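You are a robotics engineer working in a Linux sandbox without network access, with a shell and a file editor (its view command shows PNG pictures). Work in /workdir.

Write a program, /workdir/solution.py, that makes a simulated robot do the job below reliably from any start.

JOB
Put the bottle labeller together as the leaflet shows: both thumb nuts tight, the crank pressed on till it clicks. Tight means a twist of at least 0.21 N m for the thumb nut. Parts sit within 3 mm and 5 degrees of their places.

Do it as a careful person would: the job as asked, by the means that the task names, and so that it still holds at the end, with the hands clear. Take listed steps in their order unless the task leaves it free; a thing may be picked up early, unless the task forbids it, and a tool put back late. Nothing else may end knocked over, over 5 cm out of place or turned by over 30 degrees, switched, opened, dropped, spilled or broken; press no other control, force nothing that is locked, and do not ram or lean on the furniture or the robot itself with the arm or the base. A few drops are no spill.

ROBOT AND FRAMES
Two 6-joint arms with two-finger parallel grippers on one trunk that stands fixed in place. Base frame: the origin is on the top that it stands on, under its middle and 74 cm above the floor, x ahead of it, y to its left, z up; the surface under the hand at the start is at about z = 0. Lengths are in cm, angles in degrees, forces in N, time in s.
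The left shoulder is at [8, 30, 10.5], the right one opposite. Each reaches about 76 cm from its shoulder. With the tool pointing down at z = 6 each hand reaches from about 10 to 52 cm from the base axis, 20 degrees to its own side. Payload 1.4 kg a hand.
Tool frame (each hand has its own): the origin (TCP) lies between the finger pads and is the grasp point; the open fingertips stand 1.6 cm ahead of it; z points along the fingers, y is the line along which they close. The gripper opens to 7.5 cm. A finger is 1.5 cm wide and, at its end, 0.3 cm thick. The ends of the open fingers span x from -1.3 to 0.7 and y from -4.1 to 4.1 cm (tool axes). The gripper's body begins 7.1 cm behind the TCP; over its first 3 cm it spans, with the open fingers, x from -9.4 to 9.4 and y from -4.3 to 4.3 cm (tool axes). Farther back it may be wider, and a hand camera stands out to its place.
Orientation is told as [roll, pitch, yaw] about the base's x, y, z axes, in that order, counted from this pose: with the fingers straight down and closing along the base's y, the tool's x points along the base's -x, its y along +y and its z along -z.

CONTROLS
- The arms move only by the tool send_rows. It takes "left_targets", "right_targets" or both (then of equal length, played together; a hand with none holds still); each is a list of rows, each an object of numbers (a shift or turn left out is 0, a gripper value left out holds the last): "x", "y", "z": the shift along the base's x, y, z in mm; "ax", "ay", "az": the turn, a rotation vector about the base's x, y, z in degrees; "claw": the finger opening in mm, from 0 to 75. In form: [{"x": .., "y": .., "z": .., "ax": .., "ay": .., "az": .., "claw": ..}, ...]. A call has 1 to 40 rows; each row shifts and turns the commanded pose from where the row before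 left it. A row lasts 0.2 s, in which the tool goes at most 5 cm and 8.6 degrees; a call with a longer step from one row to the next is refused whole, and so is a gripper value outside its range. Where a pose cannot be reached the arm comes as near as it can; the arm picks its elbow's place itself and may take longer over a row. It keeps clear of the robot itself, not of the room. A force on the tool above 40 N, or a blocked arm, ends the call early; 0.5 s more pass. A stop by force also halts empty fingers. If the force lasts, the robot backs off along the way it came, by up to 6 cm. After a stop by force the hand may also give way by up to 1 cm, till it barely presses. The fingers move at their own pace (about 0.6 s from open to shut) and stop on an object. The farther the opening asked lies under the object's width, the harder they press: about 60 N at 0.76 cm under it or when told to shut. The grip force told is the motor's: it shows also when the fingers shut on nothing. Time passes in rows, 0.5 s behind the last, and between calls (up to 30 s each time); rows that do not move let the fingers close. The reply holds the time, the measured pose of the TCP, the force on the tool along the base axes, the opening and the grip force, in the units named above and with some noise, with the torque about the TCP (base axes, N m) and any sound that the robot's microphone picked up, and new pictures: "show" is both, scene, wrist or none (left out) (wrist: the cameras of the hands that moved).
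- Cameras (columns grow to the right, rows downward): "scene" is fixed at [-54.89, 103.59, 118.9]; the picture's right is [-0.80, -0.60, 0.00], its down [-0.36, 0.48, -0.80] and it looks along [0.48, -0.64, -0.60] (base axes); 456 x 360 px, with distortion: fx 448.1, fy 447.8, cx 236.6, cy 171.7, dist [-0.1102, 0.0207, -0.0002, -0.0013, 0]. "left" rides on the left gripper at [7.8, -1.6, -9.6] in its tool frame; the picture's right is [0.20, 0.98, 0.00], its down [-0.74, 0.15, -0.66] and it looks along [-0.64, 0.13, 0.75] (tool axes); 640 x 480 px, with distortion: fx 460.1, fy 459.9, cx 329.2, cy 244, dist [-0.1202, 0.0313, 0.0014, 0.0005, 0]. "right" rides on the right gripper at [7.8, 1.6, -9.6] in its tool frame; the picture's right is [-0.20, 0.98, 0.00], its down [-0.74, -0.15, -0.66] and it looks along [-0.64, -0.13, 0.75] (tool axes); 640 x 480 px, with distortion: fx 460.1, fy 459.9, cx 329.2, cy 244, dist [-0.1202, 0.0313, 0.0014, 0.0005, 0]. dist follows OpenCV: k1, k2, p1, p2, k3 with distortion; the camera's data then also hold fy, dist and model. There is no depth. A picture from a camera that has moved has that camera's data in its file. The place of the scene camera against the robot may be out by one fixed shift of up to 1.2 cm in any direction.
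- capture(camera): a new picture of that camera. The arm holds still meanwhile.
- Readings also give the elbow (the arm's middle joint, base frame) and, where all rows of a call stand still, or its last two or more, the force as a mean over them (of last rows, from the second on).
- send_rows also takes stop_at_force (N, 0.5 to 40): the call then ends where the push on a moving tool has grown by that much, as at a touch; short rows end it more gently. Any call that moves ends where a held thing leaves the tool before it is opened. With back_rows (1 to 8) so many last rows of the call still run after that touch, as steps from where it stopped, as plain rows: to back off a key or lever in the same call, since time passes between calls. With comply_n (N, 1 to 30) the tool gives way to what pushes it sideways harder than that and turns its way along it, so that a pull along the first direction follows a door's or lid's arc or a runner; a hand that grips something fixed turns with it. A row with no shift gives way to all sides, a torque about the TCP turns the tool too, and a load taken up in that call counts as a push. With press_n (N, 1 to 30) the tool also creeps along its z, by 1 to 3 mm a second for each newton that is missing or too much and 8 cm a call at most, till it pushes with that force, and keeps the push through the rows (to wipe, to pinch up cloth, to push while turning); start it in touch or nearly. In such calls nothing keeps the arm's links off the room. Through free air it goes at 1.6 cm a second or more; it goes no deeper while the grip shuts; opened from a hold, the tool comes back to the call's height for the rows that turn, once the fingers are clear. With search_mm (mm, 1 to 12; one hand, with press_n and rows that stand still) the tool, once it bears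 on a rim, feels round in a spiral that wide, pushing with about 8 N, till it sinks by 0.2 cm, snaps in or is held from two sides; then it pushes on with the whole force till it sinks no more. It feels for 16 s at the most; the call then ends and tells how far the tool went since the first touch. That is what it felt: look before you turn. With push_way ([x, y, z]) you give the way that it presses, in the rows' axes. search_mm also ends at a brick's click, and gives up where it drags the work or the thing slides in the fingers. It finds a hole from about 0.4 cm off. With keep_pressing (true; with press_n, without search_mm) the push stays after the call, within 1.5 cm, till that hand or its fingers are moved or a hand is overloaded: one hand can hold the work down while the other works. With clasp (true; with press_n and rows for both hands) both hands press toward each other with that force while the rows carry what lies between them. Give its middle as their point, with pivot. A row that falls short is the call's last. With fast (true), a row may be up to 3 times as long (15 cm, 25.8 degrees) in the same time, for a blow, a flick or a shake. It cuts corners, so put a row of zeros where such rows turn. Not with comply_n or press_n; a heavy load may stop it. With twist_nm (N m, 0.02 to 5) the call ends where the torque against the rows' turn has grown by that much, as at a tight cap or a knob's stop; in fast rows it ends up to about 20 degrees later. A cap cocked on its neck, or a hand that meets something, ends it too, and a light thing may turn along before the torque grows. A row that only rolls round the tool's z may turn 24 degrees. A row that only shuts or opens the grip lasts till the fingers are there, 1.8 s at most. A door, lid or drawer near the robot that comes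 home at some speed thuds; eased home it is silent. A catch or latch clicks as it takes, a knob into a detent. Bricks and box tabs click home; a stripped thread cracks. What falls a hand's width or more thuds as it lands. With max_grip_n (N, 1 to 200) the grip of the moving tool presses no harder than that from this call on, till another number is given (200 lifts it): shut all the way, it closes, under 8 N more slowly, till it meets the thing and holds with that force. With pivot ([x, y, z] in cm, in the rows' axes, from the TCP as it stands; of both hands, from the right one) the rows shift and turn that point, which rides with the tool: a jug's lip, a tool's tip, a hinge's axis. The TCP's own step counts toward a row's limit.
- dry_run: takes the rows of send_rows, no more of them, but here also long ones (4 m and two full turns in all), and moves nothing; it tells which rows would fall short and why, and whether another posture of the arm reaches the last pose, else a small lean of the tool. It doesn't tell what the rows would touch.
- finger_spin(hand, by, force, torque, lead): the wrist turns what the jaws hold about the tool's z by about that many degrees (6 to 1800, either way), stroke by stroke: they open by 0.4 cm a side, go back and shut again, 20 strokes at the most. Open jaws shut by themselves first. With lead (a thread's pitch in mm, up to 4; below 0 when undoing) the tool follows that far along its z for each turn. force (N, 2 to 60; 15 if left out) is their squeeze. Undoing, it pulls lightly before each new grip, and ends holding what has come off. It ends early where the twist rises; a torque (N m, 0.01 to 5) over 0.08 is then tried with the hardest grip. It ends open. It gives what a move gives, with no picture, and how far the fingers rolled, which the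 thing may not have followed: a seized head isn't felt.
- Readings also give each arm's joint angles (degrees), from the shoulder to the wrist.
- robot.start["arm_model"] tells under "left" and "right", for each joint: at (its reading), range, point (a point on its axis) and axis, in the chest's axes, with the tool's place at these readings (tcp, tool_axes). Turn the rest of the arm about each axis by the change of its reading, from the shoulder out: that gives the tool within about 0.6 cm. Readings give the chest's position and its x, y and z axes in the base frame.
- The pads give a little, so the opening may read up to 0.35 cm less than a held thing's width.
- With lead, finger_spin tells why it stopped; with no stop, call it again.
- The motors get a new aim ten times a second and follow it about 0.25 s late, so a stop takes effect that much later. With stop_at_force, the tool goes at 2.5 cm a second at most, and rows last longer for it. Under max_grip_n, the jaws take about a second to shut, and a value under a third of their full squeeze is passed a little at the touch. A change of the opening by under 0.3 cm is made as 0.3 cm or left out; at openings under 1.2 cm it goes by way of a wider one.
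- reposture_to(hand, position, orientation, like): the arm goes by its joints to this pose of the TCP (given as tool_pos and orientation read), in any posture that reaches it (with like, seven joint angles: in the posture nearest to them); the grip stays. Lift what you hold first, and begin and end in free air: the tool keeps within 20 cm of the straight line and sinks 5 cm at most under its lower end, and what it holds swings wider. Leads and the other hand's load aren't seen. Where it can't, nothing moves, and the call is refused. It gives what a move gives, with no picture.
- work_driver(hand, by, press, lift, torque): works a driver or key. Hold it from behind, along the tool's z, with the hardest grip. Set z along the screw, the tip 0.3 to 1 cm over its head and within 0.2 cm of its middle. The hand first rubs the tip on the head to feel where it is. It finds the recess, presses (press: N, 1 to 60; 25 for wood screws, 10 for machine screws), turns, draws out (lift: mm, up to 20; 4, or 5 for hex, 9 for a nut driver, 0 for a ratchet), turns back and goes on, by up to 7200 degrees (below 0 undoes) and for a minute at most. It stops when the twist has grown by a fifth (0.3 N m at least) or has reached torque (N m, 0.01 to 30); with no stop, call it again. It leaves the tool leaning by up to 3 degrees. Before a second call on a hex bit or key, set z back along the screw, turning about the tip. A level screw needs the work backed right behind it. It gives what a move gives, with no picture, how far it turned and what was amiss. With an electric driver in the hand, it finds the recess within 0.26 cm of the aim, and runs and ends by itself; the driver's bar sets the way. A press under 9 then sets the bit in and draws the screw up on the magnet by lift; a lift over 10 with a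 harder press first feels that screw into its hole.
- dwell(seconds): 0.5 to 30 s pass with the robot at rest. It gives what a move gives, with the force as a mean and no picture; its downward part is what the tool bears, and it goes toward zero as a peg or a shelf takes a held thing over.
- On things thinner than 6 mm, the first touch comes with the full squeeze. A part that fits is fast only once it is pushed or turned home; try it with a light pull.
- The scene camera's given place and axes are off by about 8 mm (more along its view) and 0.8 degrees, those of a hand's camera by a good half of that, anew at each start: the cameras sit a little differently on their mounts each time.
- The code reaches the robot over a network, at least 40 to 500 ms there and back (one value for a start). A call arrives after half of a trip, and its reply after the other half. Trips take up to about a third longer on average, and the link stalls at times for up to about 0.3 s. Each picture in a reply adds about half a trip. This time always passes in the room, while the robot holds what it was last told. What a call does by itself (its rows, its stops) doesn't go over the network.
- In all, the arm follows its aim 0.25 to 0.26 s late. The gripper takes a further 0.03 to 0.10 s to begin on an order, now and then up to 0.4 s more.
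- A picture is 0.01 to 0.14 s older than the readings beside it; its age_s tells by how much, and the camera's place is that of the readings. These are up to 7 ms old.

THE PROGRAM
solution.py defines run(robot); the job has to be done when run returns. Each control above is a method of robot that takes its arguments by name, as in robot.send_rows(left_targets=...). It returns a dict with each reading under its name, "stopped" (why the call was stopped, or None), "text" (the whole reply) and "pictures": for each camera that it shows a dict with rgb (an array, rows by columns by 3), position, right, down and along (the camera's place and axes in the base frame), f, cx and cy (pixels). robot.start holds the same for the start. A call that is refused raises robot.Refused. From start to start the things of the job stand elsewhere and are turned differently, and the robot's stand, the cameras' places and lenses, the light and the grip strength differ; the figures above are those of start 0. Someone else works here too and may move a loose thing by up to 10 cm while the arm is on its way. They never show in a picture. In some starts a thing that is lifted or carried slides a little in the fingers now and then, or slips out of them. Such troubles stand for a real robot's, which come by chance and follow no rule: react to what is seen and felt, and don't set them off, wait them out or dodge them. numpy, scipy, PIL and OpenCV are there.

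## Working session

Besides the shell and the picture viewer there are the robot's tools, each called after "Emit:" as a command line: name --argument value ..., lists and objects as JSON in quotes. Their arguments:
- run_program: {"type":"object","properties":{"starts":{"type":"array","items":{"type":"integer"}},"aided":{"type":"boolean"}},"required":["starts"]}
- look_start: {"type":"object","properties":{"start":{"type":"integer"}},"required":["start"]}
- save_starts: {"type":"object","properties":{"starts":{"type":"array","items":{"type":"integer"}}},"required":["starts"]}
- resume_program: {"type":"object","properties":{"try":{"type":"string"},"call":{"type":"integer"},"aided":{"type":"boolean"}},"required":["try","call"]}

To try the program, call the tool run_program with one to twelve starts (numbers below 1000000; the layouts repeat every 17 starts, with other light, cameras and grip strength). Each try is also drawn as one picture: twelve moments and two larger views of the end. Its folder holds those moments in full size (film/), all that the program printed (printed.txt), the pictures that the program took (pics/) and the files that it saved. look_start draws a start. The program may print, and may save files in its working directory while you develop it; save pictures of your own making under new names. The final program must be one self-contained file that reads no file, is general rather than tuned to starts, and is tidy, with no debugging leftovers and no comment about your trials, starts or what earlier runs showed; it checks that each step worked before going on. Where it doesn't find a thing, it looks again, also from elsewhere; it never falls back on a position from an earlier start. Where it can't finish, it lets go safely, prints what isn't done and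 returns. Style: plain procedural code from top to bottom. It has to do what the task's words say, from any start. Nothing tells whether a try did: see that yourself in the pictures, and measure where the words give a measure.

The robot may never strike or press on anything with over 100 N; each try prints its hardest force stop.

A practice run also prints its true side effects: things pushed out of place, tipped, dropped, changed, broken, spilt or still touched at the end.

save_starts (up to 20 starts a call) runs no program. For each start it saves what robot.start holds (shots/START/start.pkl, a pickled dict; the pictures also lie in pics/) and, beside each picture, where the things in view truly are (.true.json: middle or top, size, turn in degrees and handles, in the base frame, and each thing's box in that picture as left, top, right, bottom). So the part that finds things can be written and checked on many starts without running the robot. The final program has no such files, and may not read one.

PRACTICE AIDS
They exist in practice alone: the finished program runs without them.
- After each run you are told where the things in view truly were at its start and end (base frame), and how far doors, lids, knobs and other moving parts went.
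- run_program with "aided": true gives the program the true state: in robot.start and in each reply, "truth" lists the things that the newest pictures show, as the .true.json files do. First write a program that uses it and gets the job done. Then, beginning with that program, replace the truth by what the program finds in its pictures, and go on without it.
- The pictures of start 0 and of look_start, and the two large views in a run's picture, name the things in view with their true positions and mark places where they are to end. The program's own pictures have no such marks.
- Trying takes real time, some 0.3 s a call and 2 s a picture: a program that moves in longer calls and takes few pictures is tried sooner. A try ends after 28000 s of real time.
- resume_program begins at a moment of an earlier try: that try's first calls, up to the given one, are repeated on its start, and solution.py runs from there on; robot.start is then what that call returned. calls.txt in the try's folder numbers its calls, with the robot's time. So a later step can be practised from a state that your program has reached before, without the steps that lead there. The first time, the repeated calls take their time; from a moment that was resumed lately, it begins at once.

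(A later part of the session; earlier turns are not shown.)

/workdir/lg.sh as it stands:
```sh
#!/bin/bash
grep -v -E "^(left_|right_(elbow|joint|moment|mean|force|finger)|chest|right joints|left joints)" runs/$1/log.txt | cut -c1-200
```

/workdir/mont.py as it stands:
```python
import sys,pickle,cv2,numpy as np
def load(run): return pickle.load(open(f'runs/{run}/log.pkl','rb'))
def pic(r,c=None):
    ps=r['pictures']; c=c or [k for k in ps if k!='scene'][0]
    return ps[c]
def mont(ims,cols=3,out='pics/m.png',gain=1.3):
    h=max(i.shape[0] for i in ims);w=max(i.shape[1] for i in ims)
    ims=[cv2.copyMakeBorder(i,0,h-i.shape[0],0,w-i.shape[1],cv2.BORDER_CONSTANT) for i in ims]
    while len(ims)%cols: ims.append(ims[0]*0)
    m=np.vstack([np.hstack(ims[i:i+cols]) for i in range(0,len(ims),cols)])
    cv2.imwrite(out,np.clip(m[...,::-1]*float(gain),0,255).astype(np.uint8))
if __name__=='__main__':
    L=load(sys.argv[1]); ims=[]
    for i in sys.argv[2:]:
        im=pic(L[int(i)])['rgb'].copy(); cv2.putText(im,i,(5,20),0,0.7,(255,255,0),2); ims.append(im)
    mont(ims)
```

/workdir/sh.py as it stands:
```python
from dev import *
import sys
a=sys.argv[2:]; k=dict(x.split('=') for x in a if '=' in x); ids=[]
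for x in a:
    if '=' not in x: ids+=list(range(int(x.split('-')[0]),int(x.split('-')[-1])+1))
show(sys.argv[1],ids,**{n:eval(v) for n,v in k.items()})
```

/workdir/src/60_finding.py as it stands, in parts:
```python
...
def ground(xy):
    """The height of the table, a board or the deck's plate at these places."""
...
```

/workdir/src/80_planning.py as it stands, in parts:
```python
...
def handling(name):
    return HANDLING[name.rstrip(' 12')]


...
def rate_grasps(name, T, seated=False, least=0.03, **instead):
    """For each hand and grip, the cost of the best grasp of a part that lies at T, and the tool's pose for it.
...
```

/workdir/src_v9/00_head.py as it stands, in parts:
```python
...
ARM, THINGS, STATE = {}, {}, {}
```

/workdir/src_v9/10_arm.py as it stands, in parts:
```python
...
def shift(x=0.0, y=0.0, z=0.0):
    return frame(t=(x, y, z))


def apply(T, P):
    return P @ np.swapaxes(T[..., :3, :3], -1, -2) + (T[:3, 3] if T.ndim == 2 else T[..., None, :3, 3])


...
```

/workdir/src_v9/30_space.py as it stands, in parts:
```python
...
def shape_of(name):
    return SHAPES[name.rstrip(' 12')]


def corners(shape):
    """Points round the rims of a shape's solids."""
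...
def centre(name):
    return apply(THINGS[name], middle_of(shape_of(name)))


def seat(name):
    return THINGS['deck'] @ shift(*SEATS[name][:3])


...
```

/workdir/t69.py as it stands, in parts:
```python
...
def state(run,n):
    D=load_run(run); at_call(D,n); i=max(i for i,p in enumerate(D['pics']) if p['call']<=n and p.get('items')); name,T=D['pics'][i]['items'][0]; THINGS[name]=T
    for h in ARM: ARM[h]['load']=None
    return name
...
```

```bash
cd /workdir; cat src/85_handling.py
```

```text
# ---------------------------------------------------------------- handling parts

HOPS = ((0, 0), (-1, 0), (1, 0), (0, 1), (0, -1), (-2, 0), (2, 0))


def score_in(name, T, view):
    mark_known([view], name)
    _, share, count, _ = fit(name, T, [view], (3, 2), [0.03] * 3 + [0.003] * 3, 1.5)
    return share * agreement(name, T, [view]) if count > 15 else None


def grips_width(hand, grip):
    return -min(0.7, 0.8 * grip['width']) < opening(hand) - grip['width'] < (0.9 if 'held' in grip else 0.4)


def is_holding(hand):
    return bool(ARM[hand]['load']) and grips_width(hand, ARM[hand]['load']['grip'])


def held_pose(hand):
    return true_pose(hand) @ ARM[hand]['load']['pose']


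def shut(hand, force):
    send(hand, [ARM[hand]['aim']] * 5, claw=0, max_grip_n=force)


def release(hand, width):
    send(hand, [ARM[hand]['aim']] * 3, claw=width, max_grip_n=200)


def approach(name, hand, tool, width):
    """Brings the hand near its pose at a part and takes a last look. Returns that pose, put right."""
    on_part, way = inv(THINGS[name]) @ tool, way_out(tool)
    make_room(hand)
    travel(hand, solve(hand, shift(*3.5 * way) @ tool)[0], width)
    home_in(hand, tool, way, (3.0, 2.6))
    view = look(hand)
    T = fit(name, THINGS[name], [view], (20, 14, 9, 6, 4, 3, 2), [0.5, 0.5, 0.04, 0.01, 0.01, 0.01], 0.01,
            view['T'][:3, :3])[0]
    score = score_in(name, T, view)
    note('approach', name, score=score, moved=change(THINGS[name], T, centre(name)), view=view, items=[(name, T)])
    if score is not None and score < 0.25:
        raise Trouble('the %s is no longer where it was' % name)
    THINGS[name] = levelled(name, T)
    return THINGS[name] @ on_part


def grip_part(name, grasp):
    """Closes the fingers on a part where it is."""
    hand, grip = grasp['hand'], grasp['grip']
    tool = approach(name, hand, grasp['tool'], grip['open'])
    home_in(hand, tool, way_out(tool), (2.1, 1.6, 1.0, 0.4, 0.1, 0))
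    shut(hand, handling(name)['force'])
    off = (inv(true_pose(hand)) @ tool)[:3, 3] * (1, 0, 1)
    note('closed', name, width=opening(hand), off=off, force=STATE['reply'][hand + '_finger_force'])
    if not grips_width(hand, grip):
        raise Trouble('the fingers missed the %s' % name)
    ARM[hand]['load'] = dict(name=name, grip=grip, pose=shift(*off) @ inv(grip.get('held', grip['pose'])))
    STATE['last seen'][name] = centre(name)
    del THINGS[name]


def slips(load, view):
    """Poses that a held part may have slipped to, ever farther; how unlikely they are, and the fit they need."""
    tool, pad, swing = view['tool'], np.array([0, 0, 0.8]), np.eye(6)[4]
    yield [tool @ load['pose']], 0, 0.8
    sink = np.r_[unit(tool[2, :3] * (-1, 0, -1)), 0, 0, 0]
    moves = [far * sink for far in (-0.5, 0.5, 1.0)] + [angle * swing for angle in (-0.3, -0.15, 0.15, 0.3)]
    yield [tool @ nudged(load['pose'], move, pad) for move in moves], 0.06, 0.48
    swung = [tool @ nudged(load['pose'], angle * swing, pad) for angle in np.linspace(-1.8, 1.8, 37)]
    slid, middle = grid(-2, 2, -2, 2, 0.2) @ tool[:3, [0, 2]].T, middle_of(shape_of(load['name']))
    starts = best_poses(load['name'], [(T[:3, :3], apply(T, middle) + slid, [view]) for T in swung], 7, 5)
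    yield [fit(load['name'], T, [view], (14, 9, 6, 4), [1, 0.1, 1, 0.02, 0.3, 0.02], 0.01, tool[:3, :3])[0]
           for T in starts], 0.15, 0


def see_load(hand, view):
    """Finds how the part sits in the fingers."""
    load, tool = ARM[hand]['load'], view['tool']
    if not is_holding(hand):
        raise Trouble('the %s has slipped out of the fingers' % load['name'])
    best, merit = None, 0.35
    for starts, doubt, enough in slips(load, view):
        for start in starts:
            T, share, count, _ = fit(load['name'], start, [view], (14, 9, 6, 4, 3, 2),
                                     [0.1, 0.05, 0.1, 0.01, 0.03, 0.01], 0.01, tool[:3, :3])
            if share - doubt > merit and count > 30:
                best, merit = T, share - doubt
        if merit > enough or is_on_pin(load['name'], held_pose(hand)):
            break
    note('load', load['name'], share=merit, moved=None if best is None else change(load['pose'], inv(tool) @ best, load['pose'][:3, 3]), view=view, items=[(load['name'], tool @ load['pose'] if best is None else best)])
    if best is not None:
        load['pose'] = inv(tool) @ turned_to_bore(load['name'], best, [view])


def check_room(hand, T):
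    """Makes sure that the hand can take the part to T, as the part now sits in the fingers."""
    load = ARM[hand]['load']
    q, margin = solve(hand, np.array([shift(z=2), shift()]) @ T @ inv(load['pose']))
    note('room', load['name'], margin=margin.min(), gap=clearance(hand, q, opening(hand)).min())
    if margin.min() < -1.5 or clearance(hand, q, opening(hand)).min() < -0.6:
        raise Trouble('the %s has moved too far in the fingers' % load['name'])


def see_deck(view):
    """The deck's pose as it shows from here."""
    T, share, count = deck_in(view)
    note('deck', 'deck', share=share, count=count, moved=change(THINGS['deck'], T, centre('deck')), view=view, items=[('deck', T)])
    if count > 120 and share < 0.22:
        STATE['deck lost'] = True
        raise Trouble('the deck is no longer where it was')
    return T if share > 0.3 else THINGS['deck']


def sag(hand):
    """How far the aim lies under the tool; this is what makes the tool press."""
    return true_pose(hand)[2, 3] - aimed(hand)[2, 3]


def bearing(hand):
    return STATE['reply'][hand + '_force'][2]


def height_over(hand, T):
    return held_pose(hand)[2, 3] - T[2, 3]


def lower(hand, T, free, top=np.inf):
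    """Lowers the held part towards the pose T till it bears on something. Returns how high over T it is then.

    Free is the arm's sag with nothing under the part. The steps grow once the part is below the height top.
    """
    while not (sag(hand) > free + 0.4 and bearing(hand) > 3.5 or sag(hand) > free + 1.3 or height_over(hand, T) < -0.6):
        if height_over(hand, T) < 0.1 and (bearing(hand) > 2 or sag(hand) > free + 0.8):
            break
        push(hand, 0.6 if bearing(hand) < 2 and 0.6 < height_over(hand, T) < top - 0.3 else 0.3)
        if top < np.inf and norm((held_pose(hand) - T)[:2, 3]) > 0.7:
            raise Trouble('the %s slides down beside its place' % ARM[hand]['load']['name'])
        note('lower', '', height=height_over(hand, T), sag=sag(hand) - free, miss=miss(hand, T @ inv(ARM[hand]['load']['pose']), ARM[hand]['load']['pose'][:3, 3]), force=np.array(STATE['reply'][hand + '_force']))
    return height_over(hand, T)


def ease_off(hand):
    """Takes the push off what the hand bears on."""
    for _ in range(7):
        if bearing(hand) > 3:
            push(hand, -min(0.09 * bearing(hand), 1.2))


def wiggle(hand, radius, twist):
    """Rubs the held part round in a circle on what it bears on, and twists it to and fro."""
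    start, before, point = aimed(hand), true_pose(hand), ARM[hand]['load']['pose'][:3, 3]
    a = np.linspace(0, 2 * np.pi, max(15, int(110 * twist)))
    moves = np.c_[radius * np.cos(a), radius * np.sin(a), 0 * a, 0 * a, 0 * a, twist * np.sin(2 * a)]
    q, margin = solve(hand, np.array([nudged(start, x, apply(start, point)) for x in moves] + [start]))
    if not send(hand, q[margin >= min(0, margin[-1])]):
        raise Trouble('the %s hand was stopped' % hand)
    went = change(before, true_pose(hand), apply(before, point))
    note('wiggle', '', radius=radius, went=went, force=np.array(STATE['reply'][hand + '_force']))
    if went[2] < -0.15:
        correct(hand, went * (1, 1, 0, 0, 0, 1), point)


def let_go(hand):
    load = ARM[hand]['load']
    ease_off(hand)
    THINGS[load['name']], ARM[hand]['load'] = held_pose(hand), None
    release(hand, load['grip']['open'])
    rise(hand, way_out(aimed(hand)), 3.0)


def set_down(grasp):
    """Sets the held part down on the table."""
    hand, load = grasp['hand'], ARM[grasp['hand']]['load']
    rest = grasp['tool'] @ inv(grasp['grip']['pose'])
    travel(hand, solve(hand, shift(z=2.5) @ grasp['tool'])[0])
    see_load(hand, look(hand))
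    check_room(hand, rest)
    home_in(hand, rest @ inv(load['pose']), UP, (1.8, 1.2, 0.6), load['pose'][:3, 3])
    lower(hand, rest, sag(hand))
    let_go(hand)


def bring_over(name, grasp):
    """Brings the held part over its pin. Returns the pose of its seat as it shows, and the line of sight to the pin."""
    hand, entry = grasp['hand'], entry_of(name)
    load = ARM[hand]['load']
    on_deck = inv(THINGS['deck']) @ grasp['tool'] @ inv(grasp['grip']['pose'])
    goal = THINGS['deck'] @ on_deck
    travel(hand, solve(hand, shift(z=entry + HOVER) @ grasp['tool'])[0])
    for heights in ((1.4, 1.2), (1.0, 0.8)):
        home_in(hand, goal @ inv(load['pose']), UP, entry + np.array(heights), load['pose'][:3, 3])
        view = look(hand)
        see_load(hand, view)
        check_room(hand, goal)
        goal = see_deck(view) @ on_deck
    return goal, apply(seat(name), entry * UP) - view['T'][:3, 3]


def line_up(hand, T):
    """Brings the held part just over the pose T, and exactly in line with it."""
    load = ARM[hand]['load']
    for _ in range(8):
        if height_over(hand, T) < 0.45:
            push(hand, -0.4)
    for height in (0.65, 0.5, 0.35, 0.25, 0.2, 0.15):
        x = miss(hand, T @ inv(load['pose']), load['pose'][:3, 3])
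        note('over', '', miss=x)
        if height < 0.3 and norm(x[:2]) < 0.05 or x[2] > -0.1:
            break
        correct(hand, np.r_[0.8 * x[:2], np.clip(x[2] + height, -0.3, -0.05), 0.5 * x[3:]], load['pose'][:3, 3])


def work_down(name, hand, goal, top):
    """Lowers the held part from over the height top, wiggling it where it sticks. Returns its first and last height."""
    line_up(hand, shift(z=top) @ goal)
    free = sag(hand)
    first = height = lower(hand, goal, free, top)
    for count, radius in enumerate((0.25, 0.3, 0.45, 0.6, 0.45)):
        if height < handling(name)['loose'] or count and height > top - 0.35:
            break
        wiggle(hand, radius, handling(name)['twist'] * (1 + 0.25 * count))
        height = lower(hand, goal, free, top)
    return first, height


def insert(name, grasp):
    """Puts the held part on its pin and lowers it as far as it goes.

    Sight tells least along its own line, so a part that lands on the rim is tried farther along that line
    first: the height at which it landed tells which way.
    """
    hand, entry, loose = grasp['hand'], entry_of(name), handling(name)['loose']
    for spacing in np.array([1, 1.5, 0.7]) * handling(name).get('hop', 0.18):
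        goal, sight_line = bring_over(name, grasp)
        along = unit(sight_line * (1, 1, 0))
        first, height = work_down(name, hand, goal, entry)
        lead = np.clip((first - entry) * (sight_line @ along) / sight_line[2], -0.3, 0.3)
        for ahead, aside in HOPS:
            if height < max(loose, entry - 0.6):
                break
            hop = (lead + spacing * ahead) * along + spacing * aside * np.cross(UP, along)
            note('hop', name, lead=lead, hop=hop, height=height - entry)
            height = work_down(name, hand, shift(*hop) @ goal, max(first, entry))[1]
        if height < max(loose, 0.8):
            if 'nut' in name:
                turn_along(twisted(aimed(hand), 6 * np.arange(1, 8)), twist_nm=0.2)
            return let_go(hand)
        ease_off(hand)
        rise(hand)
    STATE['deck lost'] = True
    raise Trouble('the %s did not go onto its place' % name)


# ---------------------------------------------------------------- nuts and crank

def turn_along(poses, **options):
    """Turns the right hand through these poses. Returns whether the twist stopped it."""
    q, margin = solve('right', poses)
    before = true_pose('right')
    ran = margin.min() > -1.5 and send('right', q, **options)
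    note('turn', '', ran=ran, went=change(before, true_pose('right'), before[:3, 3]), moment=np.array(STATE['reply']['right_moment']), force=np.array(STATE['reply']['right_force']), width=opening('right'))
    if not ran and 'torque' not in (STATE['reply']['stopped'] or ''):
        raise Trouble('the right hand was stopped while it turned')
    return not ran


def twisted(T, degrees):
    """The pose turned clockwise about its own upright, for each of the angles."""
    return frame(about(2, -np.radians(degrees)) @ T[:3, :3], T[:3, 3])


def twist():
    return STATE['reply']['right_moment'][2]


def turn_to(stroke, goal):
    """Turns the open right hand, where it is, to one of the stroke's directions."""
    at = np.argmax([np.trace(tool[:3, :3].T @ aimed('right')[:3, :3]) for tool in stroke])
    way = np.linspace(at, goal, abs(goal - at) + 1).astype(int)
    turn_along(shift(*aimed('right')[:3, 3] - stroke[at, :3, 3]) @ stroke[way])


def tighten(idle):
    """Turns the gripped nut on in small steps. Returns the greatest twist, beyond the idle one, that lasted."""
    twists, most = [0, 0], 0
    while most < TIGHT + 0.16 and len(twists) < 28:
        turn_along(twisted(aimed('right'), np.array([2.0, 2.0, 2.0])))
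        twists.append(twist() - idle)
        most = max(most, np.median(twists[-3:]))
    return most


def screw(name):
    """Runs a nut down its thread, stroke by stroke, and tightens it."""
    hand, grip = 'right', handling(name)['grips'][0]
    (stroke, way_in), over = nut_stroke(name), np.clip(off_seat(name, THINGS[name])[1], 0, 0.9)
    tool = approach(name, hand, shift(z=over) @ stroke[way_in], grip['width'] + 1.4)
    stroke = shift(*(tool - stroke[way_in])[:2, 3], 0.1) @ stroke
    home_in(hand, stroke[way_in], UP, over + np.array([2.1, 1.5, 0.9, 0.4, 0.2]))
    idle, seated, turns = [0.08], False, (len(stroke) - 1) / 60
    for count in range(int(10 / turns)):
        turn_to(stroke, 0)
        home_in(hand, stroke[0], UP, max(over - LEAD * turns * count, 0) + np.array([0.05, 0]))
        shut(hand, 60 if seated else 30)
        if not grips_width(hand, grip):
            raise Trouble('the fingers missed the %s' % name)
        reached = tighten(np.median(idle)) if seated else 0
        if reached > TIGHT + 0.08:
            print('The %s is tight at %.2f N m.' % (name, reached))
            STATE['tight'].add(name)
            break
        if not seated:
            push(hand, 0.15)
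        seated = not seated and turn_along(shift(*aimed(hand)[:3, 3] - stroke[0, :3, 3]) @ stroke[1:], twist_nm=0.2)
        if not seated:
            idle.append(twist())
        if norm((true_pose(hand) - stroke[0])[:2, 3]) > 0.8:
            raise Trouble('the fingers are not square on the %s' % name)
        release(hand, grip['width'] + 1.4)
    release(hand, grip['width'] + 1.4)
    turn_to(stroke, way_in)
    THINGS[name] = seat(name)
    rise(hand, UP, 3.0)


def crank_angle(T, deck):
    return np.degrees(yaw_of(inv(deck) @ T))


def fasten_crank():
    """Takes the crank on its shaft by the hub, turns it to where the leaflet has it and presses it till it clicks."""
    name, hand = 'crank', 'right'
    angle, options = crank_angle(THINGS[name], THINGS['deck']), []
    level = seat(name) @ frame(about(2, np.radians(angle)), (0, 0, 0.35))
    for grip, share in product(grips((0, 0, 1.3), 2.4, (0, -6, 6, -12, 12), (0, 180), pads=PADS[:1]), (1, 0.5)):
        tools = twisted(level @ grip['pose'], np.linspace(0, share * angle, 12))
        q, margin = solve(hand, frame(t=np.outer((0, 3.5), UP))[:, None] @ tools)
        gaps = clearance(hand, q[0], grip['open'], [name, 'deck', 'winding spool'])
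        room = min(margin.min() / 6, gaps.min(), 1.5)
        grasp = dict(hand=hand, tool=tools[0], grip=dict(grip, pose=inv(THINGS[name]) @ tools[0]))
        options.append((room - grip['cost'] + 2 * share * (room > 0.3 or abs(angle) < 20), share, grasp))
    _, share, grasp = max(options, key=lambda option: option[0])
    note('crank', name, angle=angle, options=np.array([o[0] for o in options]))
    grip_part(name, grasp)
    angle *= share
    for _ in range(3):
        steps = np.linspace(0, angle, int(abs(angle) / 5) + 2)[1:]
        if abs(angle) > 1 and turn_along(twisted(aimed(hand), steps), twist_nm=0.4):
            break
        view = look(hand)
        see_load(hand, view)
        angle = crank_angle(held_pose(hand), see_deck(view)) * (share == 1)
    if share == 1:
        press(hand)
    let_go(hand)


def press(hand):
    """Pushes the held part straight down, harder and harder, till something clicks."""
    free, start = sag(hand), true_pose(hand)
    while not STATE['clicked'] and bearing(hand) < 34 and sag(hand) < free + 6:
        aside = 0.04 * np.array(STATE['reply'][hand + '_force'][:2])
        correct(hand, np.r_[aside, -0.35, 0, 0, 0], np.zeros(3), 0.3)
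        off = miss(hand, start, np.zeros(3))
        note('press', '', miss=off, sag=sag(hand) - free, force=np.array(STATE['reply'][hand + '_force']))
        if norm(off[:2]) > 1.2 or off[2] > 2:
            break


# ---------------------------------------------------------------- the job

def is_on_pin(name, T):
    beside, over, lean = off_seat(name, T)
    return beside < 0.5 and over < entry_of(name) - 0.1 and lean < 0.2


def is_done(name):
    beside, over, lean = off_seat(name, THINGS[name])
    note('check', name, beside=beside, over=over, lean=np.degrees(lean))
    if name == 'crank' and not (STATE['clicked'] and abs(crank_angle(THINGS[name], THINGS['deck'])) < 4):
        return False
    if 'nut' in name and name not in STATE['tight']:
        return False
    return beside < 0.3 and abs(over) < 0.27 and lean < np.radians(3.5)


def mount(name):
    """Takes a part to its seat, by way of the table if it has to be gripped anew, and sees that it sits there."""
    if STATE.pop('deck lost', False):
        find_again('deck')
    hand = side_of(name)
    for _ in range(7):
        locate(name, hand)
        if is_done(name):
            THINGS[name] = seat(name)
            return
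        hand = 'right'
        if 'nut' in name and is_on_pin(name, THINGS[name]):
            screw(name)
        elif name == 'crank' and is_on_pin(name, THINGS[name]):
            fasten_crank()
        else:
            source, target, final = plan(name)
            note('plan', name, hand=source['hand'], final=final, pinch=not target, costs=np.array([source['cost'], (target or source)['cost'], source['grip']['cost']]), tilts=np.degrees(np.arccos(-0.99999 * np.array([source['tool'][2, 2], (target or source)['tool'][2, 2]]))), at=centre(name))
            grip_part(name, source)
            rise(source['hand'])
            if final:
                insert(name, target)
                hand = source['hand']
            elif target:
                set_down(target)
            else:
                put_aside(source['hand'])
    raise Trouble('the %s does not come to sit in its place' % name)


def put_aside(hand):
    """Sets the held part down on a free spot, in one of the ways in which it rests well, or else as it hangs."""
    load, R = ARM[hand]['load'], held_pose(hand)[:3, :3]
    name, grip = load['name'], dict(load['grip'], pose=inv(load['pose']))
    ways = [(upright(ups[0]), 0) for ups in handling(name)['rests']]
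    ways += [(way, lift) for lift in (0, 0.5, 1) for way in (R, upright(-true_pose(hand)[:3, 2]) @ R)]
    for way, lift in ways:
        poses = [resting_at(name, spin @ way, spot + lift * UP)
                 for spot in free_spots(name, 3) for spin in about(2, np.arange(16) * np.pi / 8)]
        grasps = [grasp for T in poses for grasp in rate_grasps(name, T, grips=[grip]) if grasp['hand'] == hand]
        if costs_of(grasps).min() < np.inf:
            return set_down(grasps[costs_of(grasps).argmin()])
    raise Trouble('no place was found to set the %s down' % name)


def free_hand(hand, attempt):
    """Empties a hand and lifts it clear. A part that is on its pin is left there."""
    load = ARM[hand]['load']
    if not is_holding(hand):
        if load:
            STATE['last seen'][load['name']], ARM[hand]['load'] = held_pose(hand)[:3, 3], None
        release(hand, opening(hand) + 1.5)
        rise(hand, way_out(aimed(hand)))
    elif is_on_pin(load['name'], held_pose(hand)):
        let_go(hand)
    elif attempt < 2:
        rise(hand)
        put_aside(hand)
    else:
        lower(hand, np.eye(4), sag(hand))
        let_go(hand)


def recover():
    for hand in ARM:
        for attempt in range(4):
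            try:
                free_hand(hand, attempt)
                break
            except Trouble as trouble:
                print(trouble)


def managed(step, attempts, *arguments):
    """Tries a step again after each trouble. Returns whether it got done."""
    for _ in range(attempts):
        try:
            step(*arguments)
            return True
        except Trouble as trouble:
            print(trouble)
            STATE['shunned'] += [true_pose(hand) for hand in ARM]
            note('trouble', '', text=str(trouble) + ' | ' + str(STATE['reply']['stopped']))
            recover()
    return False


def run(robot):
    """Mounts the parts in their order. The peel plate, which nothing holds, is checked once more at the end."""
    STATE.update({'robot': robot, 'reply': robot.start, 'wall': -58.5, 'unseen height': 9.5, 'sightings': [],
                  'doubtful': [], 'last seen': {}, 'shunned': [], 'tight': set(), 'clicked': False})
    for hand in PARKED:
        set_up_arm(hand, robot.start)
    left = list(SEATS) + ['peel plate']
    if managed(survey, 2):
        for name in STATE['doubtful']:
            managed(locate, 1, name, side_of(name))
        while left and managed(mount, 5, left[0]):
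            left.pop(0)
            STATE['shunned'].clear()
    for hand in ARM:
        managed(park, 2, hand)
    print('Not in place: ' + ', '.join(dict.fromkeys(left)) if left else 'The labeller is put together.')
```

```bash
cd /workdir; cp -r src src_v10; cat t69.py; echo ------; cat t78.py; echo ------; cat dev.py; echo -----; cat t81.py; ls runs | tail -20
```

```text
from t38 import *
import time
def state(run,n):
    D=load_run(run); at_call(D,n); i=max(i for i,p in enumerate(D['pics']) if p['call']<=n and p.get('items')); name,T=D['pics'][i]['items'][0]; THINGS[name]=T
    for h in ARM: ARM[h]['load']=None
    return name
if __name__=='__main__':
  for run,n in (('020_start512',675),('020_start516',803),('020_start523',663),('020_start521',807),('020_start510',1097),('020_start523',889)):
    name=state(run,n); t=time.time(); P=pinches(name,THINGS[name]); t1=time.time()-t
    try:
        s,tg,fin=plan(name); print(run,name,len(P),'%.1fs %.1fs'%(t1,time.time()-t),s['hand'],'cost %.1f grip %.1f w %.1f'%(s['cost'],s['grip']['cost'],s['grip']['width']),'pinch' if tg is None else fin,'z',s['tool'][:3,2],'tip',apply(s['tool'],np.array([.1,0,1.5]))-centre(name))
    except Trouble as e: print(run,name,len(P),e)
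------
from t69 import *
import dev
def set_down(g): print('   set down at',g['tool'][:3,3],'tilt %.0f cost %.1f'%(np.degrees(np.arccos(-g['tool'][2,2]*.99999)),g['cost']),'up',(g['tool']@inv(g['grip']['pose']))[2,:3])
dev.set_down=set_down
for run,n in (('025_start714',1090),('025_start725',972),('020_start510',1130),('020_start512',675),('020_start516',803),('020_start523',663),('020_start521',807),('020_start523',889)):
    name=state(run,n); t=time.time()
    try: s,tg,fin=plan(name)
    except Trouble as e: print(run,name,e); continue
    print(run,name,s['hand'],'cost %.1f grip %.1f w %.1f'%(s['cost'],s['grip']['cost'],s['grip']['width']),'aside' if tg is None else fin,'regular' if any(s['grip'] is g for g in handling(name)['grips']) else 'pinch','%.0fs'%(time.time()-t))
    if tg is None:
        h=s['hand']; ARM[h]['load']=dict(name=name,grip=s['grip'],pose=inv(s['grip']['pose'])); del THINGS[name]
        tp=dev.true_pose; dev.true_pose=lambda hand,q=None: s['tool'] if q is None else tp(hand,q); t=time.time()
        try: put_aside(h)
        except Trouble as e: print('   ',e)
        dev.true_pose=tp; print('   %.0fs'%(time.time()-t))
------
import glob,pickle,cv2,numpy as np
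from mont import mont
np.set_printoptions(precision=2,suppress=True,linewidth=200)
for f in sorted(glob.glob('/workdir/src/*.py')): exec(compile(open(f).read(),f,'exec'))
def draw(v,items,s=1,crop=None,gain=1.5):
    im=cv2.resize(np.clip(v['rgb']*float(gain),0,255).astype(np.uint8),None,fx=s,fy=s,interpolation=cv2.INTER_CUBIC); c=None
    for name,T in items:
        u=outline(v,name,T)[1]
        if c is None: c=project(v,apply(T,middle_of(shape_of(name))))*s
        for a in np.rint((u+.5)*s-.5).astype(int): im[max(a[1],0):a[1]+1+(s>2),max(a[0],0):a[0]+1+(s>2)]=(255,0,255)
    if crop: im=cv2.getRectSubPix(im,(crop,crop),(float(round(c[0]))+.5,float(round(c[1]))+.5))
    return im
def explore_views(run):
    L=pickle.load(open(f'/workdir/runs/{run}/log.pkl','rb')); THINGS.clear()
    STATE.update({'reply':L[0],'wall':-59,'unseen height':0})
    for h in('right','left'): set_up_arm(h,L[0])
    V=[]
    for r in L[1:]:
        STATE['reply']=r['read']; h=r['hand']; v=make_view(h,r['pictures'][h]); v.update(tag=r['tag'],of=r.get('of'),truth=r['truth'])
        if r['tag']=='park': ARM[h]['mount'],s=fit_mount(v); place_view(v); print(h,'mount',s.round(2),change(ARM[h]['told'],ARM[h]['mount'],ARM[h]['told'][:3,3]))
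        V.append(v)
    return L,V
def calibrated(run):
    L,V=explore_views(run); A,T=pickle.load(open(f'/workdir/runs/{run}/cal.pkl','rb')); ARM.update(A); THINGS.update(T)
    for v in V: place_view(v)
    return L,V
def note(*a,**k): pass
def load_run(run):
    D=pickle.load(open(f'/workdir/runs/{run}/dev.pkl','rb')); ARM.clear(); ARM.update(D['arm']); THINGS.clear(); THINGS.update(D['things'])
    STATE.update({'wall':D['wall'],'unseen height':0,'sightings':[],'last seen':{},'shunned':[]}); STATE['D']=D
    return D
def view_at(i,restore=True):
    p=STATE['D']['pics'][i]; h=p['hand']; STATE['reply']={h+'_gripper_width':p['width']}; ARM[h]['load']=p['load']
    v=make_view(h,{**p['picture'],'rgb':cv2.imdecode(p['picture']['rgb'],1)}); v['id']=i; v['items']=p.get('items',[]); v['call']=p['call']
    if restore: THINGS.clear(); THINGS.update(p['things'])
    return v
def show(run,ids,cols=3,s=1,crop=None,allthings=False,gain=1.4,plain=False):
    load_run(run); ims=[]
    for i in ids:
        v=view_at(i); it=list(THINGS.items()) if allthings else v['items']
        if crop and not it: it=[('deck',THINGS['deck'])]
        im=draw(v,[] if plain else it,s,crop,gain) if s>=1 else cv2.resize(draw(v,it,1,None,gain),None,fx=s,fy=s,interpolation=cv2.INTER_AREA)
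        cv2.putText(im,str(i),(5,20),0,.7,(255,255,0),2); ims.append(im)
    mont(ims,cols,gain=1)
_make_view0=make_view
def make_view(hand,picture):
    v=_make_view0(hand,picture); f,cx,cy=picture['f'],picture['cx'],picture['cy']
    mx,my=cv2.initUndistortRectifyMap(np.array([[f,0,cx],[0,picture['fy'],cy],[0,0,1]]),np.array(picture['dist']),None,np.array([[f,0,cx+30],[0,f,cy+25],[0,0,1]]),(WIDTH,HEIGHT),cv2.CV_32FC1)
    v['rgb']=cv2.remap(picture['rgb'],mx,my,cv2.INTER_CUBIC,borderMode=cv2.BORDER_REPLICATE); return v
-----
from dev import *
import re,sys
def core(shape):
    P=[]
    for x,y,r,z0,z1 in shape.get('cyl',[]):
        for z in np.linspace(z0,z1,7)[1:-1]: P+=[(x+0.55*r*np.cos(a),y+0.55*r*np.sin(a),z) for a in np.arange(6)*np.pi/3]
    for x0,x1,y0,y1,z0,z1 in shape.get('box',[]):
        P+=[(x,y,(z0+z1)/2) for x in np.linspace(x0,x1,9)[1:-1] for y in np.linspace(y0,y1,5)[1:-1]]
    return np.array(P)
def locates(run,name):
    for l in open(f'runs/{run}/log.txt'):
        m=re.search(r'(\d+) +\d+ locate %s score=(\S+) .*pic(\d+)'%name,l)
        if m: yield int(m.group(1)),float(m.group(2)),int(m.group(3))
if __name__=='__main__':
  for run in sorted(os.path.basename(r) for r in glob.glob('runs/02[568]_*')) if (os:=__import__('os')) else ():
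    load_run(run); line=run[4:]+' '
    for name in ('crank','reel cover'):
        vals=[]
        for call,score,i in locates(run,name):
            if score<0.53: continue
            for j in range(3):
                v=view_at(i+j)
                if j==0: T=v['items'][0][1]
                P=apply(T,core(shape_of(name))); u=project(v,P); ok=pixel(open_view(v),u)>0; ok[ok]=~behind_things(v,P[ok],name)
                if ok.sum()>20:
                    s=(shades(v)-ARM[v['hand']]['white'])[np.rint(u[ok,1]).astype(int),np.rint(u[ok,0]).astype(int)]
                    vals.append(np.r_[np.percentile(s[:,0],[50,85]),np.median(s[:,1:],0)])
        if vals: vals=np.array(vals); line+=' | %s n=%d med %.2f..%.2f p85max %.2f t1 %.2f..%.2f t2 %.2f..%.2f'%(name[:6],len(vals),vals[:,0].min(),vals[:,0].max(),vals[:,1].max(),vals[:,2].min(),vals[:,2].max(),vals[:,3].min(),vals[:,3].max())
    print(line,'white',ARM['right']['white'].round(2),flush=True)
026_start827
026_start829
026_start830
026_start831
027_start901
027_start902
027_start903
027_start904
027_start906
027_start907
027_start909
027_start912
027_start913
027_start917
028_start901
028_start918
028_start935
028_start952
028_start969
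028_start986
```

```bash
cd /workdir; ./lg.sh 028_start918 | grep -E " (plan|locate|closed|load|trouble|found|room) " | cut -c1-220 | tail -70
```

```text
 718   1402 locate crank score=0.58 moved=[0.4 -0.6 -6.0 -0.3 -1.1 1.5] pic153
 718   1402 plan crank hand=right final=False pinch=True costs=[7.90 7.90 1.47] tilts=[10.00 10.00] at=[18.03 -8.11 1.37]
 730   1420 closed crank width=1.44 off=[0.02 0.00 -0.02] force=59.50
 733   1424 load crank share=0.36 moved=[-4.0 0.7 41.2 -0.3 35.3 -0.2] pic157
 733   1424 room crank margin=1.43 gap=-4.27
 733   1424 trouble  text=the crank has moved too far in the fingers | None
 736   1429 load crank share=0.37 moved=[0.1 -0.1 -0.0 -0.0 -0.0 -0.0] pic158
 736   1429 room crank margin=29.48 gap=2.05
 755   1469 locate crank score=0.20 moved=[-4.2 -7.9 3.5 -4.2 -1.4 4.8] pic159
 775   1519 locate crank score=0.57 moved=[-3.1 1.6 2.8 1.4 2.0 0.1] pic169
 775   1519 plan crank hand=right final=False pinch=True costs=[7.61 7.61 1.12] tilts=[2.98 2.98] at=[15.07 -2.65 1.40]
 787   1548 closed crank width=1.46 off=[-0.18 0.00 -0.10] force=60.20
 790   1552 load crank share=0.43 moved=[-0.2 0.1 -0.2 0.0 -0.3 -0.0] pic173
 790   1552 room crank margin=32.05 gap=0.61
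 805   1578 locate crank score=0.66 moved=[1.6 -0.4 -0.7 0.8 -1.0 2.6] pic174
 805   1578 plan crank hand=right final=False pinch=True costs=[8.01 8.01 1.04] tilts=[5.31 5.31] at=[18.14 -8.08 1.25]
 817   1598 closed crank width=1.30 off=[-0.08 -0.00 -0.12] force=60.30
 820   1604 load crank share=0.47 moved=[-2.2 -0.5 1.8 0.6 -1.8 -0.8] pic178
 820   1604 room crank margin=34.11 gap=0.42
 835   1632 locate crank score=0.59 moved=[-2.7 -0.4 1.2 -0.8 -0.4 1.6] pic179
 835   1632 plan crank hand=right final=False pinch=True costs=[7.78 7.78 1.22] tilts=[7.38 7.38] at=[17.75 -7.99 1.28]
 847   1650 closed crank width=1.33 off=[0.01 -0.00 -0.09] force=59.80
 850   1656 load crank share=0.47 moved=[1.5 -0.3 10.6 -0.0 17.9 -0.3] pic183
 850   1656 room crank margin=25.11 gap=0.71
 865   1682 locate crank score=0.66 moved=[-1.5 -2.3 -3.9 1.7 -8.8 1.9] pic184
 865   1682 plan crank hand=right final=False pinch=True costs=[7.43 7.43 0.98] tilts=[1.95 1.95] at=[18.09 -8.11 1.28]
 878   1710 closed crank width=1.33 off=[-0.03 -0.00 -0.14] force=59.60
 881   1716 load crank share=0.47 moved=[0.2 0.1 0.8 0.1 0.2 0.2] pic188
 881   1716 room crank margin=32.04 gap=0.63
 896   1741 locate crank score=0.65 moved=[-1.6 -0.8 1.1 -1.7 -1.3 -3.0] pic189
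 896   1741 plan crank hand=left final=False pinch=True costs=[7.67 7.67 1.14] tilts=[4.17 4.17] at=[17.90 -8.11 1.34]
 910   1773 closed crank width=1.42 off=[0.08 -0.00 0.03] force=60.40
 914   1787 load crank share=0.59 moved=[1.8 1.8 0.6 0.4 -0.4 0.3] pic193
 914   1787 room crank margin=32.06 gap=1.19
 931   1829 locate crank score=0.66 moved=[0.7 -4.2 1.5 -10.8 -3.6 -2.3] pic194
 931   1829 plan crank hand=left final=False pinch=True costs=[7.93 7.93 1.38] tilts=[7.40 7.40] at=[15.97 -1.46 1.30]
 944   1859 closed crank width=1.40 off=[-0.07 -0.00 -0.15] force=59.90
 948   1875 load crank share=0.66 moved=[-1.6 -1.9 2.8 -2.2 -1.2 -2.3] pic198
 948   1875 room crank margin=33.83 gap=0.97
 965   1917 locate crank score=0.67 moved=[-2.7 -2.9 3.1 -0.6 0.8 1.1] pic199
 965   1917 plan crank hand=left final=False pinch=True costs=[7.80 7.80 1.24] tilts=[12.89 12.89] at=[15.76 -1.40 1.43]
 977   1946 closed crank width=1.30 off=[-0.05 0.00 -0.02] force=59.70
 980   1951 load crank share=0.66 moved=[0.1 -0.8 0.7 -0.4 -0.3 -0.3] pic203
 980   1951 room crank margin=42.44 gap=0.53
 989   1962 trouble  text=the crank does not come to sit in its place | None
1001   1984 locate crank score=0.68 moved=[-0.4 3.2 1.7 0.6 -0.9 2.3] pic204
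1001   1984 plan crank hand=right final=False pinch=True costs=[8.14 8.14 1.27] tilts=[4.41 4.41] at=[15.98 -0.86 1.29]
1014   2011 closed crank width=1.30 off=[-0.08 -0.00 -0.03] force=60.20
1017   2018 load crank share=0.47 moved=[0.3 -0.0 -0.1 0.0 -0.6 -0.1] pic208
1017   2018 room crank margin=28.98 gap=1.16
1032   2043 locate crank score=0.14 moved=[13.0 -2.1 -1.3 -8.1 4.7 23.2] pic209
1053   2100 locate crank score=0.62 moved=[0.9 0.8 0.1 1.2 -0.3 -0.6] pic219
1053   2100 plan crank hand=right final=True pinch=False costs=[1.29 3.19 2.29] tilts=[37.92 52.00] at=[19.53 -6.58 1.13]
1065   2119 closed crank width=1.42 off=[0.04 0.00 -0.01] force=60.00
1071   2132 load crank share=0.70 moved=[0.1 -0.0 0.9 -0.1 0.0 0.1] pic223
1071   2132 room crank margin=17.45 gap=1.12
1074   2134 load crank share=0.68 moved=[0.0 0.0 0.0 -0.1 -0.1 0.0] pic224
1074   2134 room crank margin=17.07 gap=1.09
1093   2160 locate crank score=0.60 moved=[-3.5 -0.0 -1.2 -1.3 -0.3 -0.2] pic225
1105   2176 closed crank width=2.29 off=[-0.11 0.00 -0.22] force=60.00
1107   2181 load crank share=0.50 moved=[-0.7 0.1 -0.7 -0.1 -2.0 0.1] pic229
1108   2181 load crank share=0.54 moved=[0.3 0.0 -0.3 -0.1 -0.1 0.1] pic230
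1109   2181 load crank share=0.55 moved=[-0.1 0.0 -0.1 -0.3 -0.4 0.0] pic231
1118   2196 locate crank score=0.64 moved=[-1.5 -0.2 -2.1 2.2 0.1 -0.5] pic232
1130   2216 closed crank width=2.29 off=[-0.03 -0.00 -0.17] force=60.20
1132   2220 load crank share=0.57 moved=[0.6 -0.3 -0.6 0.0 0.4 -0.1] pic236
1134   2221 load crank share=0.60 moved=[0.4 -0.1 -0.3 -0.1 0.5 -0.2] pic237
1135   2221 load crank share=0.59 moved=[0.0 -0.0 -0.0 -0.1 -0.2 -0.1] pic238
1154   2249 locate crank score=0.54 moved=[-0.9 0.2 1.8 -0.3 0.1 -0.1] pic239
1160   2268 locate peel plate score=0.69 moved=[0.1 -0.2 -0.1 -0.0 0.0 0.9] pic242
```

```bash
cd /workdir; cat > t82.py <<'E'
from t69 import *
for n in (805,865,931,1053):
    name=state('028_start918',n); T=THINGS[name]
    print(n,name,centre(name),'up in part',T[2,:3])
    rim = apply(T, corners(shape_of(name)))
    lift = shift(z=np.clip(np.min(ground(rim[:, :2])) - rim[:, 2].min(), 0, 0.5))
    here=rate_grasps(name,lift@T,least=-0.15); there=rate_grasps(name,seat(name),seated=True)
    G=handling(name)['grips']
    print(' lift',lift[2,3])
    print(' here',[(h['hand'][0],i%len(G),round(h['cost'],1)) for i,h in enumerate(here) if h['cost']<np.inf])
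    print(' there',[(h['hand'][0],i%len(G),round(h['cost'],1)) for i,h in enumerate(there) if h['cost']<np.inf])
E
python t82.py; python sh.py 028_start918 174,184,194,219 cols=4 crop=300 s=1.5
```

```text
805 crank [18.14 -8.08  1.25] up in part [ 0.48  0.08 -0.87]
 lift 0.0
 here []
 there [('r', 0, np.float64(1.0)), ('r', 1, np.float64(0.7)), ('r', 2, np.float64(1.9)), ('r', 3, np.float64(0.7)), ('r', 4, np.float64(2.7)), ('r', 5, np.float64(1.4)), ('r', 6, np.float64(3.2)), ('r', 7, np.float64(1.3)), ('r', 8, np.float64(1.6)), ('r', 9, np.float64(1.6)), ('r', 10, np.float64(1.6)), ('r', 11, np.float64(2.3)), ('r', 12, np.float64(2.3)), ('r', 13, np.float64(3.2)), ('r', 14, np.float64(1.0)), ('r', 15, np.float64(0.3)), ('r', 16, np.float64(1.8)), ('r', 17, np.float64(0.2)), ('r', 18, np.float64(2.5)), ('r', 19, np.float64(0.8)), ('r', 20, np.float64(3.0)), ('r', 21, np.float64(1.1)), ('r', 22, np.float64(1.3)), ('r', 23, np.float64(1.4)), ('r', 24, np.float64(1.2)), ('r', 25, np.float64(2.1)), ('r', 26, np.float64(1.7)), ('r', 27, np.float64(3.0)), ('r', 28, np.float64(1.4)), ('r', 29, np.float64(0.7)), ('r', 30, np.float64(1.6)), ('r', 31, np.float64(0.4)), ('r', 32, np.float64(2.3)), ('r', 33, np.float64(0.9)), ('r', 34, np.float64(2.9)), ('r', 35, np.float64(1.6)), ('r', 36, np.float64(3.8)), ('r', 37, np.float64(2.4)), ('r', 43, np.float64(1.2)), ('r', 44, np.float64(1.0)), ('r', 45, np.float64(0.9)), ('r', 46, np.float64(0.8)), ('r', 47, np.float64(1.3)), ('r', 48, np.float64(1.4)), ('r', 49, np.float64(1.3)), ('r', 50, np.float64(2.0)), ('r', 51, np.float64(1.1)), ('r', 52, np.float64(2.8)), ('r', 53, np.float64(3.4)), ('r', 58, np.float64(1.5)), ('r', 59, np.float64(0.7)), ('r', 60, np.float64(1.7)), ('r', 61, np.float64(0.5)), ('r', 62, np.float64(2.3)), ('r',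 63, np.float64(0.9)), ('r', 64, np.float64(2.8)), ('r', 65, np.float64(1.5)), ('r', 66, np.float64(3.2)), ('r', 67, np.float64(2.3)), ('r', 73, np.float64(1.5)), ('r', 74, np.float64(1.0)), ('r', 75, np.float64(1.1)), ('r', 76, np.float64(0.8)), ('r', 77, np.float64(1.4)), ('r', 78, np.float64(1.3)), ('r', 79, np.float64(1.3)), ('r', 80, np.float64(2.0)), ('r', 81, np.float64(1.0)), ('r', 82, np.float64(2.7)), ('r', 83, np.float64(1.0)), ('l', 34, np.float64(2.5)), ('l', 48, np.float64(1.4)), ('l', 50, np.float64(1.9)), ('l', 52, np.float64(2.9)), ('l', 64, np.float64(2.4)), ('l', 78, np.float64(1.4)), ('l', 80, np.float64(1.8)), ('l', 82, np.float64(2.6))]
865 crank [18.09 -8.11  1.28] up in part [ 0.48 -0.1  -0.87]
 lift 0.0
 here []
 there [('r', 0, np.float64(1.0)), ('r', 1, np.float64(0.7)), ('r', 2, np.float64(1.9)), ('r', 3, np.float64(0.7)), ('r', 4, np.float64(2.7)), ('r', 5, np.float64(1.4)), ('r', 6, np.float64(3.2)), ('r', 7, np.float64(1.3)), ('r', 8, np.float64(1.6)), ('r', 9, np.float64(1.6)), ('r', 10, np.float64(1.6)), ('r', 11, np.float64(2.3)), ('r', 12, np.float64(2.3)), ('r', 13, np.float64(3.2)), ('r', 14, np.float64(1.0)), ('r', 15, np.float64(0.3)), ('r', 16, np.float64(1.8)), ('r', 17, np.float64(0.2)), ('r', 18, np.float64(2.5)), ('r', 19, np.float64(0.8)), ('r', 20, np.float64(3.0)), ('r', 21, np.float64(1.0)), ('r', 22, np.float64(1.3)), ('r', 23, np.float64(1.4)), ('r', 24, np.float64(1.2)), ('r', 25, np.float64(2.1)), ('r', 26, np.float64(1.7)), ('r', 27, np.float64(3.0)), ('r', 28, np.float64(1.4)), ('r', 29, np.float64(0.7)), ('r', 30, np.float64(1.6)), ('r', 31, np.float64(0.4)), ('r', 32, np.float64(2.3)), ('r', 33, np.float64(0.9)), ('r', 34, np.float64(2.9)), ('r', 35, np.float64(1.6)), ('r', 36, np.float64(3.8)), ('r', 37, np.float64(2.4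)), ('r', 43, np.float64(1.2)), ('r', 44, np.float64(1.0)), ('r', 45, np.float64(0.9)), ('r', 46, np.float64(0.8)), ('r', 47, np.float64(1.3)), ('r', 48, np.float64(1.4)), ('r', 49, np.float64(1.3)), ('r', 50, np.float64(2.0)), ('r', 51, np.float64(1.1)), ('r', 52, np.float64(2.8)), ('r', 53, np.float64(3.4)), ('r', 58, np.float64(1.6)), ('r', 59, np.float64(0.7)), ('r', 60, np.float64(1.8)), ('r', 61, np.float64(0.5)), ('r', 62, np.float64(2.4)), ('r', 63, np.float64(0.9)), ('r', 64, np.float64(2.8)), ('r', 65, np.float64(1.5)), ('r', 66, np.float64(3.2)), ('r', 67, np.float64(2.3)), ('r', 73, np.float64(1.5)), ('r', 74, np.float64(1.0)), ('r', 75, np.float64(1.1)), ('r', 76, np.float64(0.8)), ('r', 77, np.float64(1.4)), ('r', 78, np.float64(1.3)), ('r', 79, np.float64(1.3)), ('r', 80, np.float64(2.0)), ('r', 81, np.float64(1.0)), ('r', 82, np.float64(2.7)), ('r', 83, np.float64(1.0)), ('l', 34, np.float64(2.4)), ('l', 48, np.float64(1.4)), ('l', 50, np.float64(1.9)), ('l', 52, np.float64(2.9)), ('l', 64, np.float64(2.4)), ('l', 78, np.float64(1.3)), ('l', 80, np.float64(1.7)), ('l', 82, np.float64(2.4))]
931 crank [15.97 -1.46  1.3 ] up in part [ 0.46  0.11 -0.88]
 lift 0.0
 here []
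 there [('r', 0, np.float64(1.1)), ('r', 1, np.float64(0.7)), ('r', 2, np.float64(1.9)), ('r', 3, np.float64(0.7)), ('r', 4, np.float64(2.7)), ('r', 5, np.float64(1.4)), ('r', 6, np.float64(3.2)), ('r', 7, np.float64(1.3)), ('r', 8, np.float64(1.6)), ('r', 9, np.float64(1.6)), ('r', 10, np.float64(1.6)), ('r', 11, np.float64(2.3)), ('r', 12, np.float64(2.3)), ('r', 13, np.float64(3.2)), ('r', 14, np.float64(1.0)), ('r', 15, np.float64(0.3)), ('r', 16, np.float64(1.8)), ('r', 17, np.float64(0.2)), ('r', 18, np.float64(2.5)), ('r', 19, np.float64(0.8)), ('r', 20, np.float64(3.0)), ('r', 21, np.float64(1.0)), ('r', 22, np.float64(1.3)), ('r', 23, np.float64(1.4)), ('r', 24, np.float64(1.2)), ('r', 25, np.float64(2.1)), ('r', 26, np.float64(1.7)), ('r', 27, np.float64(3.0)), ('r', 28, np.float64(1.4)), ('r', 29, np.float64(0.7)), ('r', 30, np.float64(1.6)), ('r', 31, np.float64(0.4)), ('r', 32, np.float64(2.3)), ('r', 33, np.float64(0.9)), ('r', 34, np.float64(2.9)), ('r', 35, np.float64(1.6)), ('r', 36, np.float64(3.8)), ('r', 37, np.float64(2.4)), ('r', 43, np.float64(1.3)), ('r', 44, np.float64(1.0)), ('r', 45, np.float64(0.9)), ('r', 46, np.float64(0.8)), ('r', 47, np.float64(1.3)), ('r', 48, np.float64(1.4)), ('r', 49, np.float64(1.3)), ('r', 50, np.float64(2.0)), ('r', 51, np.float64(1.1)), ('r', 52, np.float64(2.8)), ('r', 53, np.float64(3.4)), ('r', 58, np.float64(1.7)), ('r', 59, np.float64(0.7)), ('r', 60, np.float64(1.8)), ('r', 61, np.float64(0.5)), ('r', 62, np.float64(2.4)), ('r', 63, np.float64(0.9)), ('r', 64, np.float64(2.8)), ('r', 65, np.float64(1.5)), ('r', 66, np.float64(3.2)), ('r', 67, np.float64(2.3)), ('r', 73, np.float64(1.6)), ('r', 74, np.float64(1.0)), ('r', 75, np.float64(1.1)), ('r', 76, np.float64(0.8)), ('r', 77, np.float64(1.4)), ('r', 78, np.float64(1.3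)), ('r', 79, np.float64(1.3)), ('r', 80, np.float64(2.0)), ('r', 81, np.float64(1.0)), ('r', 82, np.float64(2.7)), ('r', 83, np.float64(1.0)), ('l', 34, np.float64(2.5)), ('l', 48, np.float64(1.5)), ('l', 50, np.float64(1.9)), ('l', 52, np.float64(2.9)), ('l', 64, np.float64(2.4)), ('l', 78, np.float64(1.4)), ('l', 80, np.float64(1.8)), ('l', 82, np.float64(2.6))]
1053 crank [19.53 -6.58  1.13] up in part [-0.1   0.99  0.01]
 lift 0.0
 here [('r', 42, np.float64(11.4)), ('r', 66, np.float64(1.3)), ('r', 68, np.float64(1.2)), ('r', 70, np.float64(1.0)), ('r', 72, np.float64(5.4)), ('r', 106, np.float64(0.6)), ('r', 108, np.float64(0.8)), ('r', 142, np.float64(0.6)), ('r', 144, np.float64(0.8)), ('r', 178, np.float64(0.5)), ('r', 180, np.float64(0.7)), ('l', 56, np.float64(11.3)), ('l', 86, np.float64(1.1)), ('l', 106, np.float64(0.6)), ('l', 107, np.float64(0.6)), ('l', 108, np.float64(0.7)), ('l', 109, np.float64(0.8)), ('l', 115, np.float64(0.6)), ('l', 116, np.float64(0.8)), ('l', 118, np.float64(1.3)), ('l', 142, np.float64(0.6)), ('l', 143, np.float64(0.5)), ('l', 144, np.float64(0.7)), ('l', 145, np.float64(0.5)), ('l', 151, np.float64(0.6)), ('l', 152, np.float64(0.6)), ('l', 154, np.float64(1.0)), ('l', 178, np.float64(0.5)), ('l', 179, np.float64(0.4)), ('l', 180, np.float64(0.6)), ('l', 181, np.float64(0.4)), ('l', 187, np.float64(0.4)), ('l', 188, np.float64(0.5)), ('l', 190, np.float64(0.9))]
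 there [('r', 0, np.float64(1.1)), ('r', 1, np.float64(0.7)), ('r', 2, np.float64(1.9)), ('r', 3, np.float64(0.7)), ('r', 4, np.float64(2.7)), ('r', 5, np.float64(1.4)), ('r', 6, np.float64(3.2)), ('r', 7, np.float64(1.3)), ('r', 8, np.float64(1.6)), ('r', 9, np.float64(1.6)), ('r', 10, np.float64(1.6)), ('r', 11, np.float64(2.3)), ('r', 12, np.float64(2.3)), ('r', 13, np.float64(3.2)), ('r', 14, np.float64(1.0)), ('r', 15, np.float64(0.3)), ('r', 16, np.float64(1.8)), ('r', 17, np.float64(0.2)), ('r', 18, np.float64(2.5)), ('r', 19, np.float64(0.8)), ('r', 20, np.float64(3.0)), ('r', 21, np.float64(1.0)), ('r', 22, np.float64(1.3)), ('r', 23, np.float64(1.4)), ('r', 24, np.float64(1.2)), ('r', 25, np.float64(2.1)), ('r', 26, np.float64(1.7)), ('r', 27, np.float64(3.0)), ('r', 28, np.float64(1.4)), ('r', 29, np.float64(0.7)), ('r', 30, np.float64(1.6)), ('r', 31, np.float64(0.4)), ('r', 32, np.float64(2.3)), ('r', 33, np.float64(0.9)), ('r', 34, np.float64(2.9)), ('r', 35, np.float64(1.6)), ('r', 36, np.float64(3.8)), ('r', 37, np.float64(2.4)), ('r', 43, np.float64(1.2)), ('r', 44, np.float64(1.0)), ('r', 45, np.float64(0.9)), ('r', 46, np.float64(0.8)), ('r', 47, np.float64(1.3)), ('r', 48, np.float64(1.4)), ('r', 49, np.float64(1.3)), ('r', 50, np.float64(2.0)), ('r', 51, np.float64(1.1)), ('r', 52, np.float64(2.8)), ('r', 53, np.float64(3.4)), ('r', 58, np.float64(1.6)), ('r', 59, np.float64(0.7)), ('r', 60, np.float64(1.8)), ('r', 61, np.float64(0.5)), ('r', 62, np.float64(2.4)), ('r', 63, np.float64(0.9)), ('r', 64, np.float64(2.8)), ('r', 65, np.float64(1.5)), ('r', 66, np.float64(3.2)), ('r', 67, np.float64(2.3)), ('r', 73, np.float64(1.5)), ('r', 74, np.float64(1.0)), ('r', 75, np.float64(1.1)), ('r', 76, np.float64(0.8)), ('r', 77, np.float64(1.4)), ('r', 78, np.float64(1.3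)), ('r', 79, np.float64(1.3)), ('r', 80, np.float64(2.0)), ('r', 81, np.float64(1.0)), ('r', 82, np.float64(2.7)), ('r', 83, np.float64(1.0)), ('l', 34, np.float64(2.6)), ('l', 48, np.float64(1.5)), ('l', 50, np.float64(1.9)), ('l', 52, np.float64(2.9)), ('l', 64, np.float64(2.5)), ('l', 78, np.float64(1.4)), ('l', 80, np.float64(1.8)), ('l', 82, np.float64(2.6))]Traceback (most recent call last):
  File "/workdir/sh.py", line 5, in <module>
    if '=' not in x: ids+=list(range(int(x.split('-')[0]),int(x.split('-')[-1])+1))
                                     ~~~^^^^^^^^^^^^^^^^^
ValueError: invalid literal for int() with base 10: '174,184,194,219'
```

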